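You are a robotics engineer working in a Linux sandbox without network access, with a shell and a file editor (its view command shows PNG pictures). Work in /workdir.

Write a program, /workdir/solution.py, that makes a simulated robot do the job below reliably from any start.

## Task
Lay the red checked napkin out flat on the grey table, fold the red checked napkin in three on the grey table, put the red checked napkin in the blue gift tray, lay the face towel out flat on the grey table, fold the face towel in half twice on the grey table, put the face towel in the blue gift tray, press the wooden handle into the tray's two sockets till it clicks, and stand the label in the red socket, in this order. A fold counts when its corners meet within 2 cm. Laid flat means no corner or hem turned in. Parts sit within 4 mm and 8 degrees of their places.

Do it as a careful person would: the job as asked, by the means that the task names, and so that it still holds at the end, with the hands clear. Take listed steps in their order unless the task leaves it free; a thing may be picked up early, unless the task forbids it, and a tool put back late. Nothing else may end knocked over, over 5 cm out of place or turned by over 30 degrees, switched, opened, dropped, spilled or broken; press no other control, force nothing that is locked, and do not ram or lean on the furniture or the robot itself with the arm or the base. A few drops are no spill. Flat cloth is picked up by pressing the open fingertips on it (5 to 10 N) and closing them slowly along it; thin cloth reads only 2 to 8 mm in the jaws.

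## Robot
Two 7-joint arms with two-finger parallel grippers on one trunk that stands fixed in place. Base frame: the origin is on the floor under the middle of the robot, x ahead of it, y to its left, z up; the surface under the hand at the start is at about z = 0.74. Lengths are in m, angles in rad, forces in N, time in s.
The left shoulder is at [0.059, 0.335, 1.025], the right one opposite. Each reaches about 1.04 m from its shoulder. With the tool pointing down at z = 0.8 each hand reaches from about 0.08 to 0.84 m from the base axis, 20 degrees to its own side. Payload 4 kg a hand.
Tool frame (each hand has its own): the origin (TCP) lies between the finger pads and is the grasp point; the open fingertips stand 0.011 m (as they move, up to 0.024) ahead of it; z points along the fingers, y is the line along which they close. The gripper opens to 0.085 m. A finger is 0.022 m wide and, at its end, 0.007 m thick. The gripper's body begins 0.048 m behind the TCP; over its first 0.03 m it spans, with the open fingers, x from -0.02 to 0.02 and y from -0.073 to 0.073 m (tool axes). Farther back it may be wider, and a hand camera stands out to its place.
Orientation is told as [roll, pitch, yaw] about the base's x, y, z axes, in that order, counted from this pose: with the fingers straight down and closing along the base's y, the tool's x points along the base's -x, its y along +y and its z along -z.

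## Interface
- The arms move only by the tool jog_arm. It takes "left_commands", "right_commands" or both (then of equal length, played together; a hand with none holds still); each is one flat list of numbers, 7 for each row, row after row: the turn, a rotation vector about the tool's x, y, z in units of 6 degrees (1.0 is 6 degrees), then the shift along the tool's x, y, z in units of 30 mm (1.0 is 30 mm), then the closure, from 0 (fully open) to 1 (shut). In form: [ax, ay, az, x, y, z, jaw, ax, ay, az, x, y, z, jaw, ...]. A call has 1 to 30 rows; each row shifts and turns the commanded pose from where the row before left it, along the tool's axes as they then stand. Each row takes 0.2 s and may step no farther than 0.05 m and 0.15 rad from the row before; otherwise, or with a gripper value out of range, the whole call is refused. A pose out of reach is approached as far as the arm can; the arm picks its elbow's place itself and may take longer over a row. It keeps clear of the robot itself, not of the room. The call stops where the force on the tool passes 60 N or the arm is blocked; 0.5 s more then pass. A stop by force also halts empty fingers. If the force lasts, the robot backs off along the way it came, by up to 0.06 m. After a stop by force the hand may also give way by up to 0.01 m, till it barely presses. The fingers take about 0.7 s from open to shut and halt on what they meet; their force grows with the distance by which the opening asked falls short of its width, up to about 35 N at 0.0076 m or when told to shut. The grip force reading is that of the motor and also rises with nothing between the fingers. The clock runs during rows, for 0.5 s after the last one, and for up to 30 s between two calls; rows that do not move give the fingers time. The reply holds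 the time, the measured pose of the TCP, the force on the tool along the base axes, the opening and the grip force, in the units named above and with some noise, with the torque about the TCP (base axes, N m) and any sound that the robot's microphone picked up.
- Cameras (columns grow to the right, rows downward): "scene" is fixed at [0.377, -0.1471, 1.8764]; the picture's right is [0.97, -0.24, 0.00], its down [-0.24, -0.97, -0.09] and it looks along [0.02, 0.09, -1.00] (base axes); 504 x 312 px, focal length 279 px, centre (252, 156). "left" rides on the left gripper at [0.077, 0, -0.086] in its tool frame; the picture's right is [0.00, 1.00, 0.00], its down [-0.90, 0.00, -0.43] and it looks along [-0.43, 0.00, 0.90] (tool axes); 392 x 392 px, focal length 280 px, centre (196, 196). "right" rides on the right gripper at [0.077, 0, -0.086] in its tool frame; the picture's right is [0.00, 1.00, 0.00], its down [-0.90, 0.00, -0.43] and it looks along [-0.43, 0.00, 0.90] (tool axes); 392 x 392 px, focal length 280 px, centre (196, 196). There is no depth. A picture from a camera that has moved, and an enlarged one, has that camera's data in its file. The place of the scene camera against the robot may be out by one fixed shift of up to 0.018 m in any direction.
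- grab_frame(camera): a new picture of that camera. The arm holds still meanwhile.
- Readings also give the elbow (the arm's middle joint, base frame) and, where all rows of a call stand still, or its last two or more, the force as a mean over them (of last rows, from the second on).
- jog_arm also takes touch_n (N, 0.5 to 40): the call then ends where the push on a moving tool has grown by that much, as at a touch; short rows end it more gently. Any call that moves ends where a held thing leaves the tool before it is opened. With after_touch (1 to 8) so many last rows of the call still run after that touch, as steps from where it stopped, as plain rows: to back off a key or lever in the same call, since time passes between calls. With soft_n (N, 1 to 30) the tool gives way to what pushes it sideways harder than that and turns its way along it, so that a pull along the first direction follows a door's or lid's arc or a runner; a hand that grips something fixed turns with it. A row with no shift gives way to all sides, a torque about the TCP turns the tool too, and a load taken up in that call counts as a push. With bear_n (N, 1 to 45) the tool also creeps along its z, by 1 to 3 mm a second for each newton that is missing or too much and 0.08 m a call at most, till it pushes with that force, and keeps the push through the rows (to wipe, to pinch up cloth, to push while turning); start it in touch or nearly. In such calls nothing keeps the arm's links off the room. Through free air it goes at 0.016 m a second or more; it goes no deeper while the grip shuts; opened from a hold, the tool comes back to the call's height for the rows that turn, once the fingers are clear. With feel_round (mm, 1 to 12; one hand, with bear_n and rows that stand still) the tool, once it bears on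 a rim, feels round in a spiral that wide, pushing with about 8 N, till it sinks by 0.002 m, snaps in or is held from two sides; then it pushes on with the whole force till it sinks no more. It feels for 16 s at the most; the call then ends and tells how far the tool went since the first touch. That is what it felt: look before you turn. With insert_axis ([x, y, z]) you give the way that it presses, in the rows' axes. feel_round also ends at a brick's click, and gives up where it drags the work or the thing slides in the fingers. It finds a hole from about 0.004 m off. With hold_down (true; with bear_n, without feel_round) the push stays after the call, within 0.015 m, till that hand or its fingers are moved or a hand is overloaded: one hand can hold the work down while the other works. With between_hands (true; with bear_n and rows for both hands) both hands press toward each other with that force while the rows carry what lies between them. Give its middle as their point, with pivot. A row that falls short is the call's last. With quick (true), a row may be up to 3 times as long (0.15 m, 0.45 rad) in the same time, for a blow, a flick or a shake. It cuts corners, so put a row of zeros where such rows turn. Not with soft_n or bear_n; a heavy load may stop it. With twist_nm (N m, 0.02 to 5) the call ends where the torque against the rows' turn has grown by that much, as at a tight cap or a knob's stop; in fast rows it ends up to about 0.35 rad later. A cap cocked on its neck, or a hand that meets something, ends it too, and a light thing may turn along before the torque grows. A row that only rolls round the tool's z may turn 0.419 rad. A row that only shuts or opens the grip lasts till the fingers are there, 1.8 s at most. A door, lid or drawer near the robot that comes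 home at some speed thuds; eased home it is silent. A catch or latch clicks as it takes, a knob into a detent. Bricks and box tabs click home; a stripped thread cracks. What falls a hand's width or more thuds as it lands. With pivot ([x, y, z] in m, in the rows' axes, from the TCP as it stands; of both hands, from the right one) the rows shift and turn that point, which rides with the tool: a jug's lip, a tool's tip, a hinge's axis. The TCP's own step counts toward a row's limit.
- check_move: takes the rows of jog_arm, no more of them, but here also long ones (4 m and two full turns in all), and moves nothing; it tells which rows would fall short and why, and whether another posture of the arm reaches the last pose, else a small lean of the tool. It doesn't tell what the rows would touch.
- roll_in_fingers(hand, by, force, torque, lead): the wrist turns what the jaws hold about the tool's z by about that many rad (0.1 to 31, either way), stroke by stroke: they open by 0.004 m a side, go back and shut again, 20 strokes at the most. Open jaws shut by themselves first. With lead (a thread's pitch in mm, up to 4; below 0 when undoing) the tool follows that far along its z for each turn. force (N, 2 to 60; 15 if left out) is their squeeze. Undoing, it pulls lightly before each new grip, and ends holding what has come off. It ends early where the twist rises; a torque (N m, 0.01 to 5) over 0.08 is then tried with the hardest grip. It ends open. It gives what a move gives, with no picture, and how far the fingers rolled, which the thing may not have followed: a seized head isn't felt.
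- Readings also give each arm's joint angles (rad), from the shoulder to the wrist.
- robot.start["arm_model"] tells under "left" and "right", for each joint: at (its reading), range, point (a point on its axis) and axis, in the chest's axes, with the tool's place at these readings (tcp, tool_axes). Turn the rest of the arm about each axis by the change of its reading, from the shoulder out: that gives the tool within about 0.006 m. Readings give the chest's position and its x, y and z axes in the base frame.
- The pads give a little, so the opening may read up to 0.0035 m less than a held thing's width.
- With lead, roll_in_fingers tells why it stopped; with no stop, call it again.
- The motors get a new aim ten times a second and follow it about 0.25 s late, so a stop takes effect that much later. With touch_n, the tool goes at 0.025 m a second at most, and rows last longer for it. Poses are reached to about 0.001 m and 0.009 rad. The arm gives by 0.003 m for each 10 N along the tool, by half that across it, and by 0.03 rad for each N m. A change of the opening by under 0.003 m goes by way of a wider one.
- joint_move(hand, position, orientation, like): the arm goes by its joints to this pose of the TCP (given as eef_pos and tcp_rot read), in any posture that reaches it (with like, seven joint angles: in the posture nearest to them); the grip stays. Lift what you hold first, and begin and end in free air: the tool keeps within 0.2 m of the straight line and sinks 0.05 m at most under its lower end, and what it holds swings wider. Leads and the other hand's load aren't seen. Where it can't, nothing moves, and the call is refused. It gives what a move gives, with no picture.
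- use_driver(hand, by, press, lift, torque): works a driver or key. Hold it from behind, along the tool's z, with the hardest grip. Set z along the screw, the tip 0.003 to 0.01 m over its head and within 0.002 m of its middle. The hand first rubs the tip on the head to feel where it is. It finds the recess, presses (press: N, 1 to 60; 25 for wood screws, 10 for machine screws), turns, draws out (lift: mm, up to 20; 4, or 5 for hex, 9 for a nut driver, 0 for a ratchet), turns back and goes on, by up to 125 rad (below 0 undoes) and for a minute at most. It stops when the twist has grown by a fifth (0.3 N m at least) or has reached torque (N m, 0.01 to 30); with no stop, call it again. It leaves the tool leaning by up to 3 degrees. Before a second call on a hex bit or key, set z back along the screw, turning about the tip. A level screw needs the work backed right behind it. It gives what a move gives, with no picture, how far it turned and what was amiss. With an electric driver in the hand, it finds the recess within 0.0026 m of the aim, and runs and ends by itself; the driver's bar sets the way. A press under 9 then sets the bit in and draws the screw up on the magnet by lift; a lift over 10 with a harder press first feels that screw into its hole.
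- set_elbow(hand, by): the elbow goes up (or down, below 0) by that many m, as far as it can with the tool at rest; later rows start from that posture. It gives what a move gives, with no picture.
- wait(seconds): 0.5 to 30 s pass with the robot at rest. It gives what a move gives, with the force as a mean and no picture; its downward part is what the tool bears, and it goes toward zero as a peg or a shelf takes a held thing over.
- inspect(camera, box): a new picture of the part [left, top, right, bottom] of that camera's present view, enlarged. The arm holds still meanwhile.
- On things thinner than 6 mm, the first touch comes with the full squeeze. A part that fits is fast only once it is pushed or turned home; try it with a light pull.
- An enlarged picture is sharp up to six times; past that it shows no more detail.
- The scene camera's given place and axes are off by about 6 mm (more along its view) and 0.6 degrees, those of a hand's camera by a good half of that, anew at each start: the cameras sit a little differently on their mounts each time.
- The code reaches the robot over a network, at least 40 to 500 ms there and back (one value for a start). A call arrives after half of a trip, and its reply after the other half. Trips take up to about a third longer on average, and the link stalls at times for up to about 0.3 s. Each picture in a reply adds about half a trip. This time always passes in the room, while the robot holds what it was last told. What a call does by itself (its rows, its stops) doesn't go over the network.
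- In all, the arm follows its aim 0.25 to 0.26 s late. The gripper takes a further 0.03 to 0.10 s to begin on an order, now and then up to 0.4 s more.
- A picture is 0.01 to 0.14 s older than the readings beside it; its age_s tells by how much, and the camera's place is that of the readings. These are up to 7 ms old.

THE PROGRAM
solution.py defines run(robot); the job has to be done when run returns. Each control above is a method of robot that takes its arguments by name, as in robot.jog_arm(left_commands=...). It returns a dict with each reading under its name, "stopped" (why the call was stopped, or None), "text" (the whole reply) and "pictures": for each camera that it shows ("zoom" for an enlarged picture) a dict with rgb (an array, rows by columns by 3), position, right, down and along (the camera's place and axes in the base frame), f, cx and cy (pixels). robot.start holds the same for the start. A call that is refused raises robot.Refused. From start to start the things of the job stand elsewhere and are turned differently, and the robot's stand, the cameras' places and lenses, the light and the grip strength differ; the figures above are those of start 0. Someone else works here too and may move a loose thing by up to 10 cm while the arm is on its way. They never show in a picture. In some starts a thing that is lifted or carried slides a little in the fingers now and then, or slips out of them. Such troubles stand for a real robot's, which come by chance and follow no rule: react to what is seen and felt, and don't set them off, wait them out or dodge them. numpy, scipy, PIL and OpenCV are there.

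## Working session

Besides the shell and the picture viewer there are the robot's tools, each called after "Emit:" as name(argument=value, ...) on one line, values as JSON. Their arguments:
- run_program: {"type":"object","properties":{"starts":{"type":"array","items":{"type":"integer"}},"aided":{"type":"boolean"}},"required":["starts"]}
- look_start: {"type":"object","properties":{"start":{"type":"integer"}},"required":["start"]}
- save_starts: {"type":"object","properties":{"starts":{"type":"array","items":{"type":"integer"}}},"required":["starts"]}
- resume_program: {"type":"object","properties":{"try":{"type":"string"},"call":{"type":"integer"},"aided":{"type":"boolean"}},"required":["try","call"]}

Start 0 reads:
time: 0.0
left_eef_pos: [0.4851, 0.2446, 1.0705]
left_tcp_rot: [0.0, 0.0, 0.0]
left_ft_force: [0.5, -0.2, 0.9]
left_wrist_torque: [0.01, 0.01, 0.0]
left_opening: 0.0853
left_grasp_force: 0.1
left_joint angles: [-0.122, 0.332, -0.454, 1.414, 0.145, 1.429, 2.81]
left_elbow: [0.191, 0.3516, 1.4224]
right_eef_pos: [0.4333, -0.1537, 1.1014]
right_tcp_rot: [0.0, 0.0, 0.0]
right_ft_force: [0.2, 0.4, 0.9]
right_wrist_torque: [0.01, -0.04, 0.01]
right_opening: 0.0852
right_grasp_force: 0.0
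right_joint angles: [0.03, 0.286, -0.565, 1.391, 0.152, 1.508, 2.555]
right_elbow: [0.1779, -0.333, 1.4289]
chest position: [0.0, -0.0001, 1.0249]
chest axes: [[1.0, -0.0002, 0.0], [0.0002, 1.0, 0.0], [0.0, 0.0, 1.0]]
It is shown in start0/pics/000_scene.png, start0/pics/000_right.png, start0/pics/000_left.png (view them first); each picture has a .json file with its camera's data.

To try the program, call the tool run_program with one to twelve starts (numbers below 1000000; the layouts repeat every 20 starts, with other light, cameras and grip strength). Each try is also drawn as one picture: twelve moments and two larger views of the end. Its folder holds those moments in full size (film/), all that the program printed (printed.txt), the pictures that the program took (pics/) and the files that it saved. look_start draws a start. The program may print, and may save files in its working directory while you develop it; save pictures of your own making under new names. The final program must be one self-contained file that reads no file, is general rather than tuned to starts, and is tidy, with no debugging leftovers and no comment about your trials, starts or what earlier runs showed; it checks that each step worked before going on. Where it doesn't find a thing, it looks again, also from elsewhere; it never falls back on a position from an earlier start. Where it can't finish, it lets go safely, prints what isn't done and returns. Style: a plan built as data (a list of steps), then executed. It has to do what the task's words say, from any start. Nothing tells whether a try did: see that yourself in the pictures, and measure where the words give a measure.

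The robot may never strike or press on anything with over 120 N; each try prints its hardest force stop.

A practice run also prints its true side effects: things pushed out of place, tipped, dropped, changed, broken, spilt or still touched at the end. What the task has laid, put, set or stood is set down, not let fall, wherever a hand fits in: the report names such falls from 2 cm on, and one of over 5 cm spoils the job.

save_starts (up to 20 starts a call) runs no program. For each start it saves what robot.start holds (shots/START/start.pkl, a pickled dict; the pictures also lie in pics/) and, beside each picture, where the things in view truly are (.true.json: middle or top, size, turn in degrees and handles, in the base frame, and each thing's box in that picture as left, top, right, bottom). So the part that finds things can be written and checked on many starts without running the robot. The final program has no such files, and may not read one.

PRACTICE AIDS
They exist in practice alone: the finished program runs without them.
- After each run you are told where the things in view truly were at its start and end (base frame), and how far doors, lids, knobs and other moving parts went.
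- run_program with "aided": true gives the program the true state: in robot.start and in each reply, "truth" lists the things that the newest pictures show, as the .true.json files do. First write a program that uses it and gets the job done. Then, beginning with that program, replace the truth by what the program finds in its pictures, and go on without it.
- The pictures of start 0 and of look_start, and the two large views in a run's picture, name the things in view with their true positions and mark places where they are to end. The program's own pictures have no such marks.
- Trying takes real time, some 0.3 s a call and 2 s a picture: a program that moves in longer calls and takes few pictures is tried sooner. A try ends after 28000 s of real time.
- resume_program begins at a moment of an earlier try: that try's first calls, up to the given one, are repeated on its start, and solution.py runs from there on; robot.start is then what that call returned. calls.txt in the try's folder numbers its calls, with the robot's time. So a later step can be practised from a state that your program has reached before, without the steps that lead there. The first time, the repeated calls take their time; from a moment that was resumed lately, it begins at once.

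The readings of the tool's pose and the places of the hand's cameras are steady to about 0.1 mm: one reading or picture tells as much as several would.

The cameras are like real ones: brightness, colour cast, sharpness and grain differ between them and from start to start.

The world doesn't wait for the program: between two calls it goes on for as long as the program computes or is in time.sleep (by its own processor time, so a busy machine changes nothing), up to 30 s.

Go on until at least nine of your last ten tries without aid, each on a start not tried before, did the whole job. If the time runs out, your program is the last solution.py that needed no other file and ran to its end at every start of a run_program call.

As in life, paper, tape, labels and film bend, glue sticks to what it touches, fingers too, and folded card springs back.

```bash
cd /workdir; ls -laR . | head -50; cat start0/pics/*.json; nproc; free -g; python3 -V; pip list 2>/dev/null
```

```text
.:
total 16
drwxr-xr-x  4 agent agent 4096 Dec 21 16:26 .
drwxr-xr-x 22 root  root  4096 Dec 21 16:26 ..
drwxr-xr-x  2 agent agent 4096 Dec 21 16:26 pics
drwxr-xr-x  3 agent agent 4096 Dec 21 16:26 start0

./pics:
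total 8
drwxr-xr-x 2 agent agent 4096 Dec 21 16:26 .
drwxr-xr-x 4 agent agent 4096 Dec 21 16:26 ..

./start0:
total 12
drwxr-xr-x 3 agent agent 4096 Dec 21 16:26 .
drwxr-xr-x 4 agent agent 4096 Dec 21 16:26 ..
drwxr-xr-x 2 agent agent 4096 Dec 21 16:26 pics

./start0/pics:
total 684
drwxr-xr-x 2 agent agent   4096 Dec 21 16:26 .
drwxr-xr-x 3 agent agent   4096 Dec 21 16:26 ..
-rw-r--r-- 1 agent agent    187 Jan  1  1970 000_left.json
-rw-r--r-- 1 agent agent 206555 Jan  1  1970 000_left.png
-rw-r--r-- 1 agent agent    193 Jan  1  1970 000_right.json
-rw-r--r-- 1 agent agent 203182 Jan  1  1970 000_right.png
-rw-r--r-- 1 agent agent    196 Jan  1  1970 000_scene.json
-rw-r--r-- 1 agent agent 263721 Jan  1  1970 000_scene.png
{"position": [0.4084, 0.2457, 1.1572], "right": [-0.0, 1.0, 0.0], "down": [0.9026, 0.0001, 0.4306], "along": [0.4306, -0.0, -0.9026], "f": 280.4, "cx": 196.0, "cy": 196.0, "age_s": 0.023}{"position": [0.3565, -0.1541, 1.1866], "right": [0.0001, 1.0, 0.0001], "down": [0.9026, -0.0001, 0.4306], "along": [0.4306, 0.0, -0.9026], "f": 280.4, "cx": 196.0, "cy": 196.0, "age_s": 0.036}{"position": [0.377, -0.1471, 1.8764], "right": [0.9712, -0.2383, 0.0], "down": [-0.2373, -0.9673, -0.0896], "along": [0.0214, 0.087, -0.996], "f": 279.1, "cx": 252.0, "cy": 156.0, "age_s": 0.027}2
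               total        used        free      shared  buff/cache   available
Mem:               3           0           3           0           0           3
Swap:              0           0           0
Python 3.13.15
```

View /workdir/start0/pics/000_scene.png

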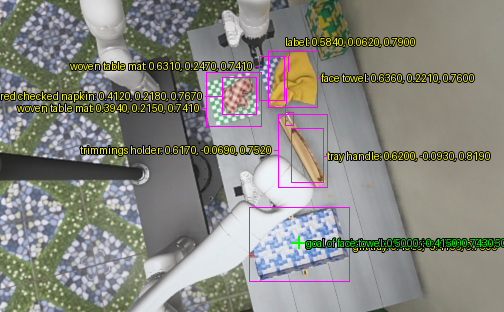

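View /workdir/start0/pics/000_right.png

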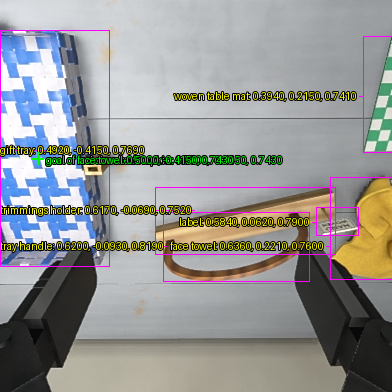

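View /workdir/start0/pics/000_left.png

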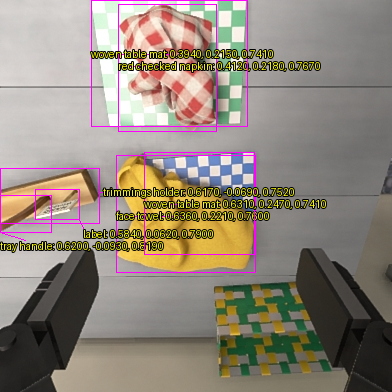

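Emit:
save_starts(starts=[0,1,2,3,4,5,6,7,8,9,10,11,12,13,14,15,16,17,18,19])

```text
shots/0: start.pkl, pics/000_scene.true.json, pics/000_right.true.json, pics/000_left.true.json
shots/1: start.pkl, pics/000_scene.true.json, pics/000_right.true.json, pics/000_left.true.json
shots/2: start.pkl, pics/000_scene.true.json, pics/000_right.true.json, pics/000_left.true.json
shots/3: start.pkl, pics/000_scene.true.json, pics/000_right.true.json, pics/000_left.true.json
shots/4: start.pkl, pics/000_scene.true.json, pics/000_right.true.json, pics/000_left.true.json
shots/5: start.pkl, pics/000_scene.true.json, pics/000_right.true.json, pics/000_left.true.json
shots/6: start.pkl, pics/000_scene.true.json, pics/000_right.true.json, pics/000_left.true.json
shots/7: start.pkl, pics/000_scene.true.json, pics/000_right.true.json, pics/000_left.true.json
shots/8: start.pkl, pics/000_scene.true.json, pics/000_right.true.json, pics/000_left.true.json
shots/9: start.pkl, pics/000_scene.true.json, pics/000_right.true.json, pics/000_left.true.json
shots/10: start.pkl, pics/000_scene.true.json, pics/000_right.true.json, pics/000_left.true.json
shots/11: start.pkl, pics/000_scene.true.json, pics/000_right.true.json, pics/000_left.true.json
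shots/12: start.pkl, pics/000_scene.true.json, pics/000_right.true.json, pics/000_left.true.json
shots/13: start.pkl, pics/000_scene.true.json, pics/000_right.true.json, pics/000_left.true.json
shots/14: start.pkl, pics/000_scene.true.json, pics/000_right.true.json, pics/000_left.true.json
shots/15: start.pkl, pics/000_scene.true.json, pics/000_right.true.json, pics/000_left.true.json
shots/16: start.pkl, pics/000_scene.true.json, pics/000_right.true.json, pics/000_left.true.json
shots/17: start.pkl, pics/000_scene.true.json, pics/000_right.true.json, pics/000_left.true.json
shots/18: start.pkl, pics/000_scene.true.json, pics/000_right.true.json, pics/000_left.true.json
shots/19: start.pkl, pics/000_scene.true.json, pics/000_right.true.json, pics/000_left.true.json
```

Emit:
look_start(start=1)

```text
time: 0.0
left_eef_pos: [0.44, 0.1337, 1.0599]
left_tcp_rot: [0.0, 0.0, 0.001]
left_ft_force: [-0.3, -0.4, -0.5]
left_wrist_torque: [0.01, -0.01, 0.0]
left_opening: 0.0851
left_grasp_force: 0.1
left_joint angles: [-0.003, 0.363, -0.691, 1.456, 0.232, 1.405, 2.447]
left_elbow: [0.2048, 0.3366, 1.4183]
right_eef_pos: [0.4221, -0.1831, 1.0647]
right_tcp_rot: [0.002, -0.002, 0.0]
right_ft_force: [-0.3, -0.1, 0.2]
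right_wrist_torque: [0.0, -0.02, -0.02]
right_opening: 0.085
right_grasp_force: 0.0
right_joint angles: [-0.339, 0.335, -0.993, 1.553, 0.283, 1.405, 2.466]
right_elbow: [0.1844, -0.3812, 1.4236]
chest position: [-0.0, -0.0, 1.0249]
chest axes: [[1.0, 0.0, 0.0], [0.0, 1.0, 0.0], [0.0, 0.0, 1.0]]
pictures: runs/002_start1/pics/000_scene.png, runs/002_start1/pics/000_right.png, runs/002_start1/pics/000_left.png
```

```bash
cd /workdir; cat shots/0/pics/000_scene.true.json; echo; cat shots/0/pics/000_right.true.json; echo; python3 -c "
import pickle
d=pickle.load(open('shots/0/start.pkl','rb'))
for k,v in d.items():
    if k=='pictures':
        for c,p in v.items(): print(c,{a:(b if a!='rgb' else b.shape) for a,b in p.items()})
    else: print(k,repr(v))
"; python3 -c "import numpy,scipy,cv2,PIL;print(numpy.__version__,scipy.__version__,cv2.__version__,PIL.__version__)"; python3 -c "import matplotlib"; which gcc g++ cc
```

```text
{"time_s": 0.0, "things": [{"name": "red checked napkin", "centre": [0.412, 0.218, 0.767], "corners": [[0.465, 0.173, 0.745], [0.479, 0.267, 0.779], [0.362, 0.267, 0.744], [0.366, 0.149, 0.744]], "top_z": 0.809, "box": [222, 77, 256, 114]}, {"name": "grey table", "top": [0.605, -0.1, 0.74], "size": [1.28, 0.65], "yaw": -90.0}, {"name": "blue gift tray", "top": [0.5, -0.415, 0.743], "size": [0.182, 0.34], "yaw": -90.0}, {"name": "face towel", "centre": [0.636, 0.221, 0.76], "corners": [[0.738, 0.332, 0.757], [0.635, 0.331, 0.746], [0.535, 0.151, 0.753], [0.718, 0.106, 0.743]], "top_z": 0.801, "box": [268, 51, 317, 107]}, {"name": "label", "centre": [0.584, 0.062, 0.79], "size": [0.05, 0.005, 0.09], "yaw": -76.0, "tilt": 2, "foot_top_z": [0.744, 0.836], "box": [285, 112, 293, 125]}, {"name": "tray handle", "centre": [0.62, -0.093, 0.819], "size":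 [0.235, 0.007, 0.147], "yaw": -76.0, "tilt": 3, "foot_top_z": [0.745, 0.892], "box": [291, 128, 323, 182]}, {"name": "woven table mat", "centre": [0.394, 0.215, 0.741], "size": [0.19, 0.19, 0.003], "yaw": -89.0, "tilt": 0, "foot_top_z": [0.74, 0.743], "box": [206, 72, 261, 126]}, {"name": "woven table mat", "centre": [0.631, 0.247, 0.741], "size": [0.19, 0.19, 0.003], "yaw": -86.0, "tilt": 0, "foot_top_z": [0.74, 0.743], "box": [259, 56, 284, 100]}, {"name": "trimmings holder", "centre": [0.617, -0.069, 0.752], "size": [0.313, 0.05, 0.024], "yaw": -76.0, "tilt": 0, "foot_top_z": [0.74, 0.764], "box": [278, 114, 327, 187]}, {"name": "gift tray", "centre": [0.492, -0.415, 0.769], "size": [0.246, 0.37, 0.058], "yaw": -90.0, "tilt": 0, "foot_top_z": [0.74, 0.797], "box": [249, 207, 349, 281]}]}
{"time_s": 0.0, "things": [{"name": "red checked napkin", "centre": [0.412, 0.218, 0.767], "corners": [[0.465, 0.173, 0.745], [0.479, 0.267, 0.779], [0.362, 0.267, 0.744], [0.366, 0.149, 0.744]], "top_z": 0.809}, {"name": "grey table", "top": [0.605, -0.1, 0.74], "size": [1.28, 0.65], "yaw": -90.0}, {"name": "blue gift tray", "top": [0.5, -0.415, 0.743], "size": [0.182, 0.34], "yaw": -90.0}, {"name": "face towel", "centre": [0.636, 0.221, 0.76], "corners": [[0.738, 0.332, 0.757], [0.635, 0.331, 0.746], [0.535, 0.151, 0.753], [0.718, 0.106, 0.743]], "top_z": 0.801, "box": [330, 177, 392, 279]}, {"name": "label", "centre": [0.584, 0.062, 0.79], "size": [0.05, 0.005, 0.09], "yaw": -76.0, "tilt": 2, "foot_top_z": [0.744, 0.836], "box": [316, 207, 358, 235]}, {"name": "tray handle", "centre": [0.62, -0.093, 0.819], "size": [0.235, 0.007, 0.147], "yaw": -76.0, "tilt": 3, "foot_top_z": [0.745, 0.892], "box": [163, 212, 309, 281]}, {"name": "woven table mat", "centre": [0.394, 0.215, 0.741],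 "size": [0.19, 0.19, 0.003], "yaw": -89.0, "tilt": 0, "foot_top_z": [0.74, 0.743], "box": [363, 36, 392, 152]}, {"name": "woven table mat", "centre": [0.631, 0.247, 0.741], "size": [0.19, 0.19, 0.003], "yaw": -86.0, "tilt": 0, "foot_top_z": [0.74, 0.743]}, {"name": "trimmings holder", "centre": [0.617, -0.069, 0.752], "size": [0.313, 0.05, 0.024], "yaw": -76.0, "tilt": 0, "foot_top_z": [0.74, 0.764], "box": [155, 187, 335, 254]}, {"name": "gift tray", "centre": [0.492, -0.415, 0.769], "size": [0.246, 0.37, 0.058], "yaw": -90.0, "tilt": 0, "foot_top_z": [0.74, 0.797], "box": [0, 30, 109, 266]}]}
stopped None
text 'time: 0.0\nleft_eef_pos: [0.4851, 0.2446, 1.0705]\nleft_tcp_rot: [0.0, 0.0, 0.0]\nleft_ft_force: [0.5, -0.2, 0.9]\nleft_wrist_torque: [0.01, 0.01, 0.0]\nleft_opening: 0.0853\nleft_grasp_force: 0.1\nleft_joint angles: [-0.122, 0.332, -0.454, 1.414, 0.145, 1.429, 2.81]\nleft_elbow: [0.191, 0.3516, 1.4224]\nright_eef_pos: [0.4333, -0.1537, 1.1014]\nright_tcp_rot: [0.0, 0.0, 0.0]\nright_ft_force: [0.2, 0.4, 0.9]\nright_wrist_torque: [0.01, -0.04, 0.01]\nright_opening: 0.0852\nright_grasp_force: 0.0\nright_joint angles: [0.03, 0.286, -0.565, 1.391, 0.152, 1.508, 2.555]\nright_elbow: [0.1779, -0.333, 1.4289]\nchest position: [0.0, -0.0001, 1.0249]\nchest axes: [[1.0, -0.0002, 0.0], [0.0002, 1.0, 0.0], [0.0, 0.0, 1.0]]'
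time 0.0
left_eef_pos [0.4851, 0.2446, 1.0705]
left_tcp_rot [0.0, 0.0, 0.0]
left_ft_force [0.5, -0.2, 0.9]
left_wrist_torque [0.01, 0.01, 0.0]
left_opening 0.0853
left_grasp_force 0.1
left_joint angles [-0.122, 0.332, -0.454, 1.414, 0.145, 1.429, 2.81]
left_elbow [0.191, 0.3516, 1.4224]
right_eef_pos [0.4333, -0.1537, 1.1014]
right_tcp_rot [0.0, 0.0, 0.0]
right_ft_force [0.2, 0.4, 0.9]
right_wrist_torque [0.01, -0.04, 0.01]
right_opening 0.0852
right_grasp_force 0.0
right_joint angles [0.03, 0.286, -0.565, 1.391, 0.152, 1.508, 2.555]
right_elbow [0.1779, -0.333, 1.4289]
chest position [0.0, -0.0001, 1.0249]
chest axes [[1.0, -0.0002, 0.0], [0.0002, 1.0, 0.0], [0.0, 0.0, 1.0]]
scene {'position': array([ 0.377 , -0.1471,  1.8764]), 'right': array([ 0.9712, -0.2383,  0.    ]), 'down': array([-0.2373, -0.9673, -0.0896]), 'along': array([ 0.0214,  0.087 , -0.996 ]), 'f': 279.1, 'cx': 252.0, 'cy': 156.0, 'age_s': 0.027, 'rgb': (312, 504, 3)}
right {'position': array([ 0.3565, -0.1541,  1.1866]), 'right': array([1.e-04, 1.e+00, 1.e-04]), 'down': array([ 9.026e-01, -1.000e-04,  4.306e-01]), 'along': array([ 0.4306,  0.    , -0.9026]), 'f': 280.4, 'cx': 196.0, 'cy': 196.0, 'age_s': 0.036, 'rgb': (392, 392, 3)}
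left {'position': array([0.4084, 0.2457, 1.1572]), 'right': array([-0.,  1.,  0.]), 'down': array([9.026e-01, 1.000e-04, 4.306e-01]), 'along': array([ 0.4306, -0.    , -0.9026]), 'f': 280.4, 'cx': 196.0, 'cy': 196.0, 'age_s': 0.023, 'rgb': (392, 392, 3)}
arm_model {'left': {'at': [-0.12165, 0.33214, -0.45413, 1.41354, 0.14521, 1.4289, 2.8105], 'range': [[-3.05433, 3.05433], [-2.19911, 2.19911], [-3.05433, 3.05433], [0.03491, 2.53073], [-3.05433, 3.05433], [-2.04204, 2.04204], [-3.05433, 3.05433]], 'point': [[0.06, 0.33, -0.1284], [0.0593, 0.3353, 0.0], [0.1267, 0.35, 0.1989], [0.1928, 0.3523, 0.3987], [0.386, 0.2792, 0.3701], [0.4851, 0.2449, 0.3551], [0.4851, 0.2448, 0.1877]], 'axis': [[0.0, 0.0, -1.0], [-0.1214, 0.9926, 0.0], [0.3237, 0.0396, 0.9453], [0.3026, 0.9423, -0.1431], [0.9361, -0.322, -0.1414], [0.3253, 0.9456, 0.0002], [0.0001, 0.0002, -1.0]], 'slides': [False, False, False, False, False, False, False], 'tcp': [0.4851, 0.2448, 0.0456], 'tool_axes': [[-1.0, 0.0003, -0.0001], [0.0003, 1.0, 0.0002], [0.0001, 0.0002, -1.0]]}, 'right': {'at': [0.0295, 0.28623, -0.56618, 1.39068, 0.15237, 1.50814, 2.55481], 'range': [[-3.05433, 3.05433], [-2.19911, 2.19911], [-3.05433, 3.05433], [0.03491, 2.53073], [-3.05433, 3.05433], [-2.04204, 2.04204], [-3.05433, 3.05433]], 'point': [[0.06, -0.33, -0.1284], [0.0602, -0.3354, 0.0], [0.1197, -0.34, 0.2018], [0.1757, -0.333, 0.4046], [0.3455, -0.2125, 0.3925], [0.4334, -0.1539, 0.3859], [0.4333, -0.1537, 0.2184]], 'axis': [[0.0, 0.0, 1.0], [-0.0294, 0.9996, 0.0], [-0.2823, -0.0083, -0.9593], [-0.5392, 0.8285, 0.1515], [-0.8312, -0.5524, 0.0626], [-0.5535, 0.8328, 0.0001], [0.0, -0.0001, 1.0]], 'slides': [False, False, False, False, False, False, False], 'tcp': [0.4334, -0.1537, 0.0764], 'tool_axes': [[-1.0, 0.0002, 0.0], [0.0002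, 1.0, 0.0001], [0.0, 0.0001, -1.0]]}}
2.3.5 1.16.1 4.12.0 12.3.0Traceback (most recent call last):
  File "<string>", line 1, in <module>
    import matplotlib
ModuleNotFoundError: No module named 'matplotlib'
which: no gcc in (/usr/local/sbin:/usr/local/bin:/usr/sbin:/usr/bin:/sbin:/bin)
which: no g++ in (/usr/local/sbin:/usr/local/bin:/usr/sbin:/usr/bin:/sbin:/bin)
which: no cc in (/usr/local/sbin:/usr/local/bin:/usr/sbin:/usr/bin:/sbin:/bin)
```

```bash
cd /workdir; mkdir -p tmp; python3 -c "
from PIL import Image
for part in range(2):
    W=Image.new('RGB',(504*3,312*4))
    for i in range(10):
        im=Image.open(f'shots/{i+10*part}/pics/000_scene.png'); W.paste(im,((i%3)*504,(i//3)*312))
    W.save(f'tmp/scenes{part}.png')
"
```

```text
(no output)
```

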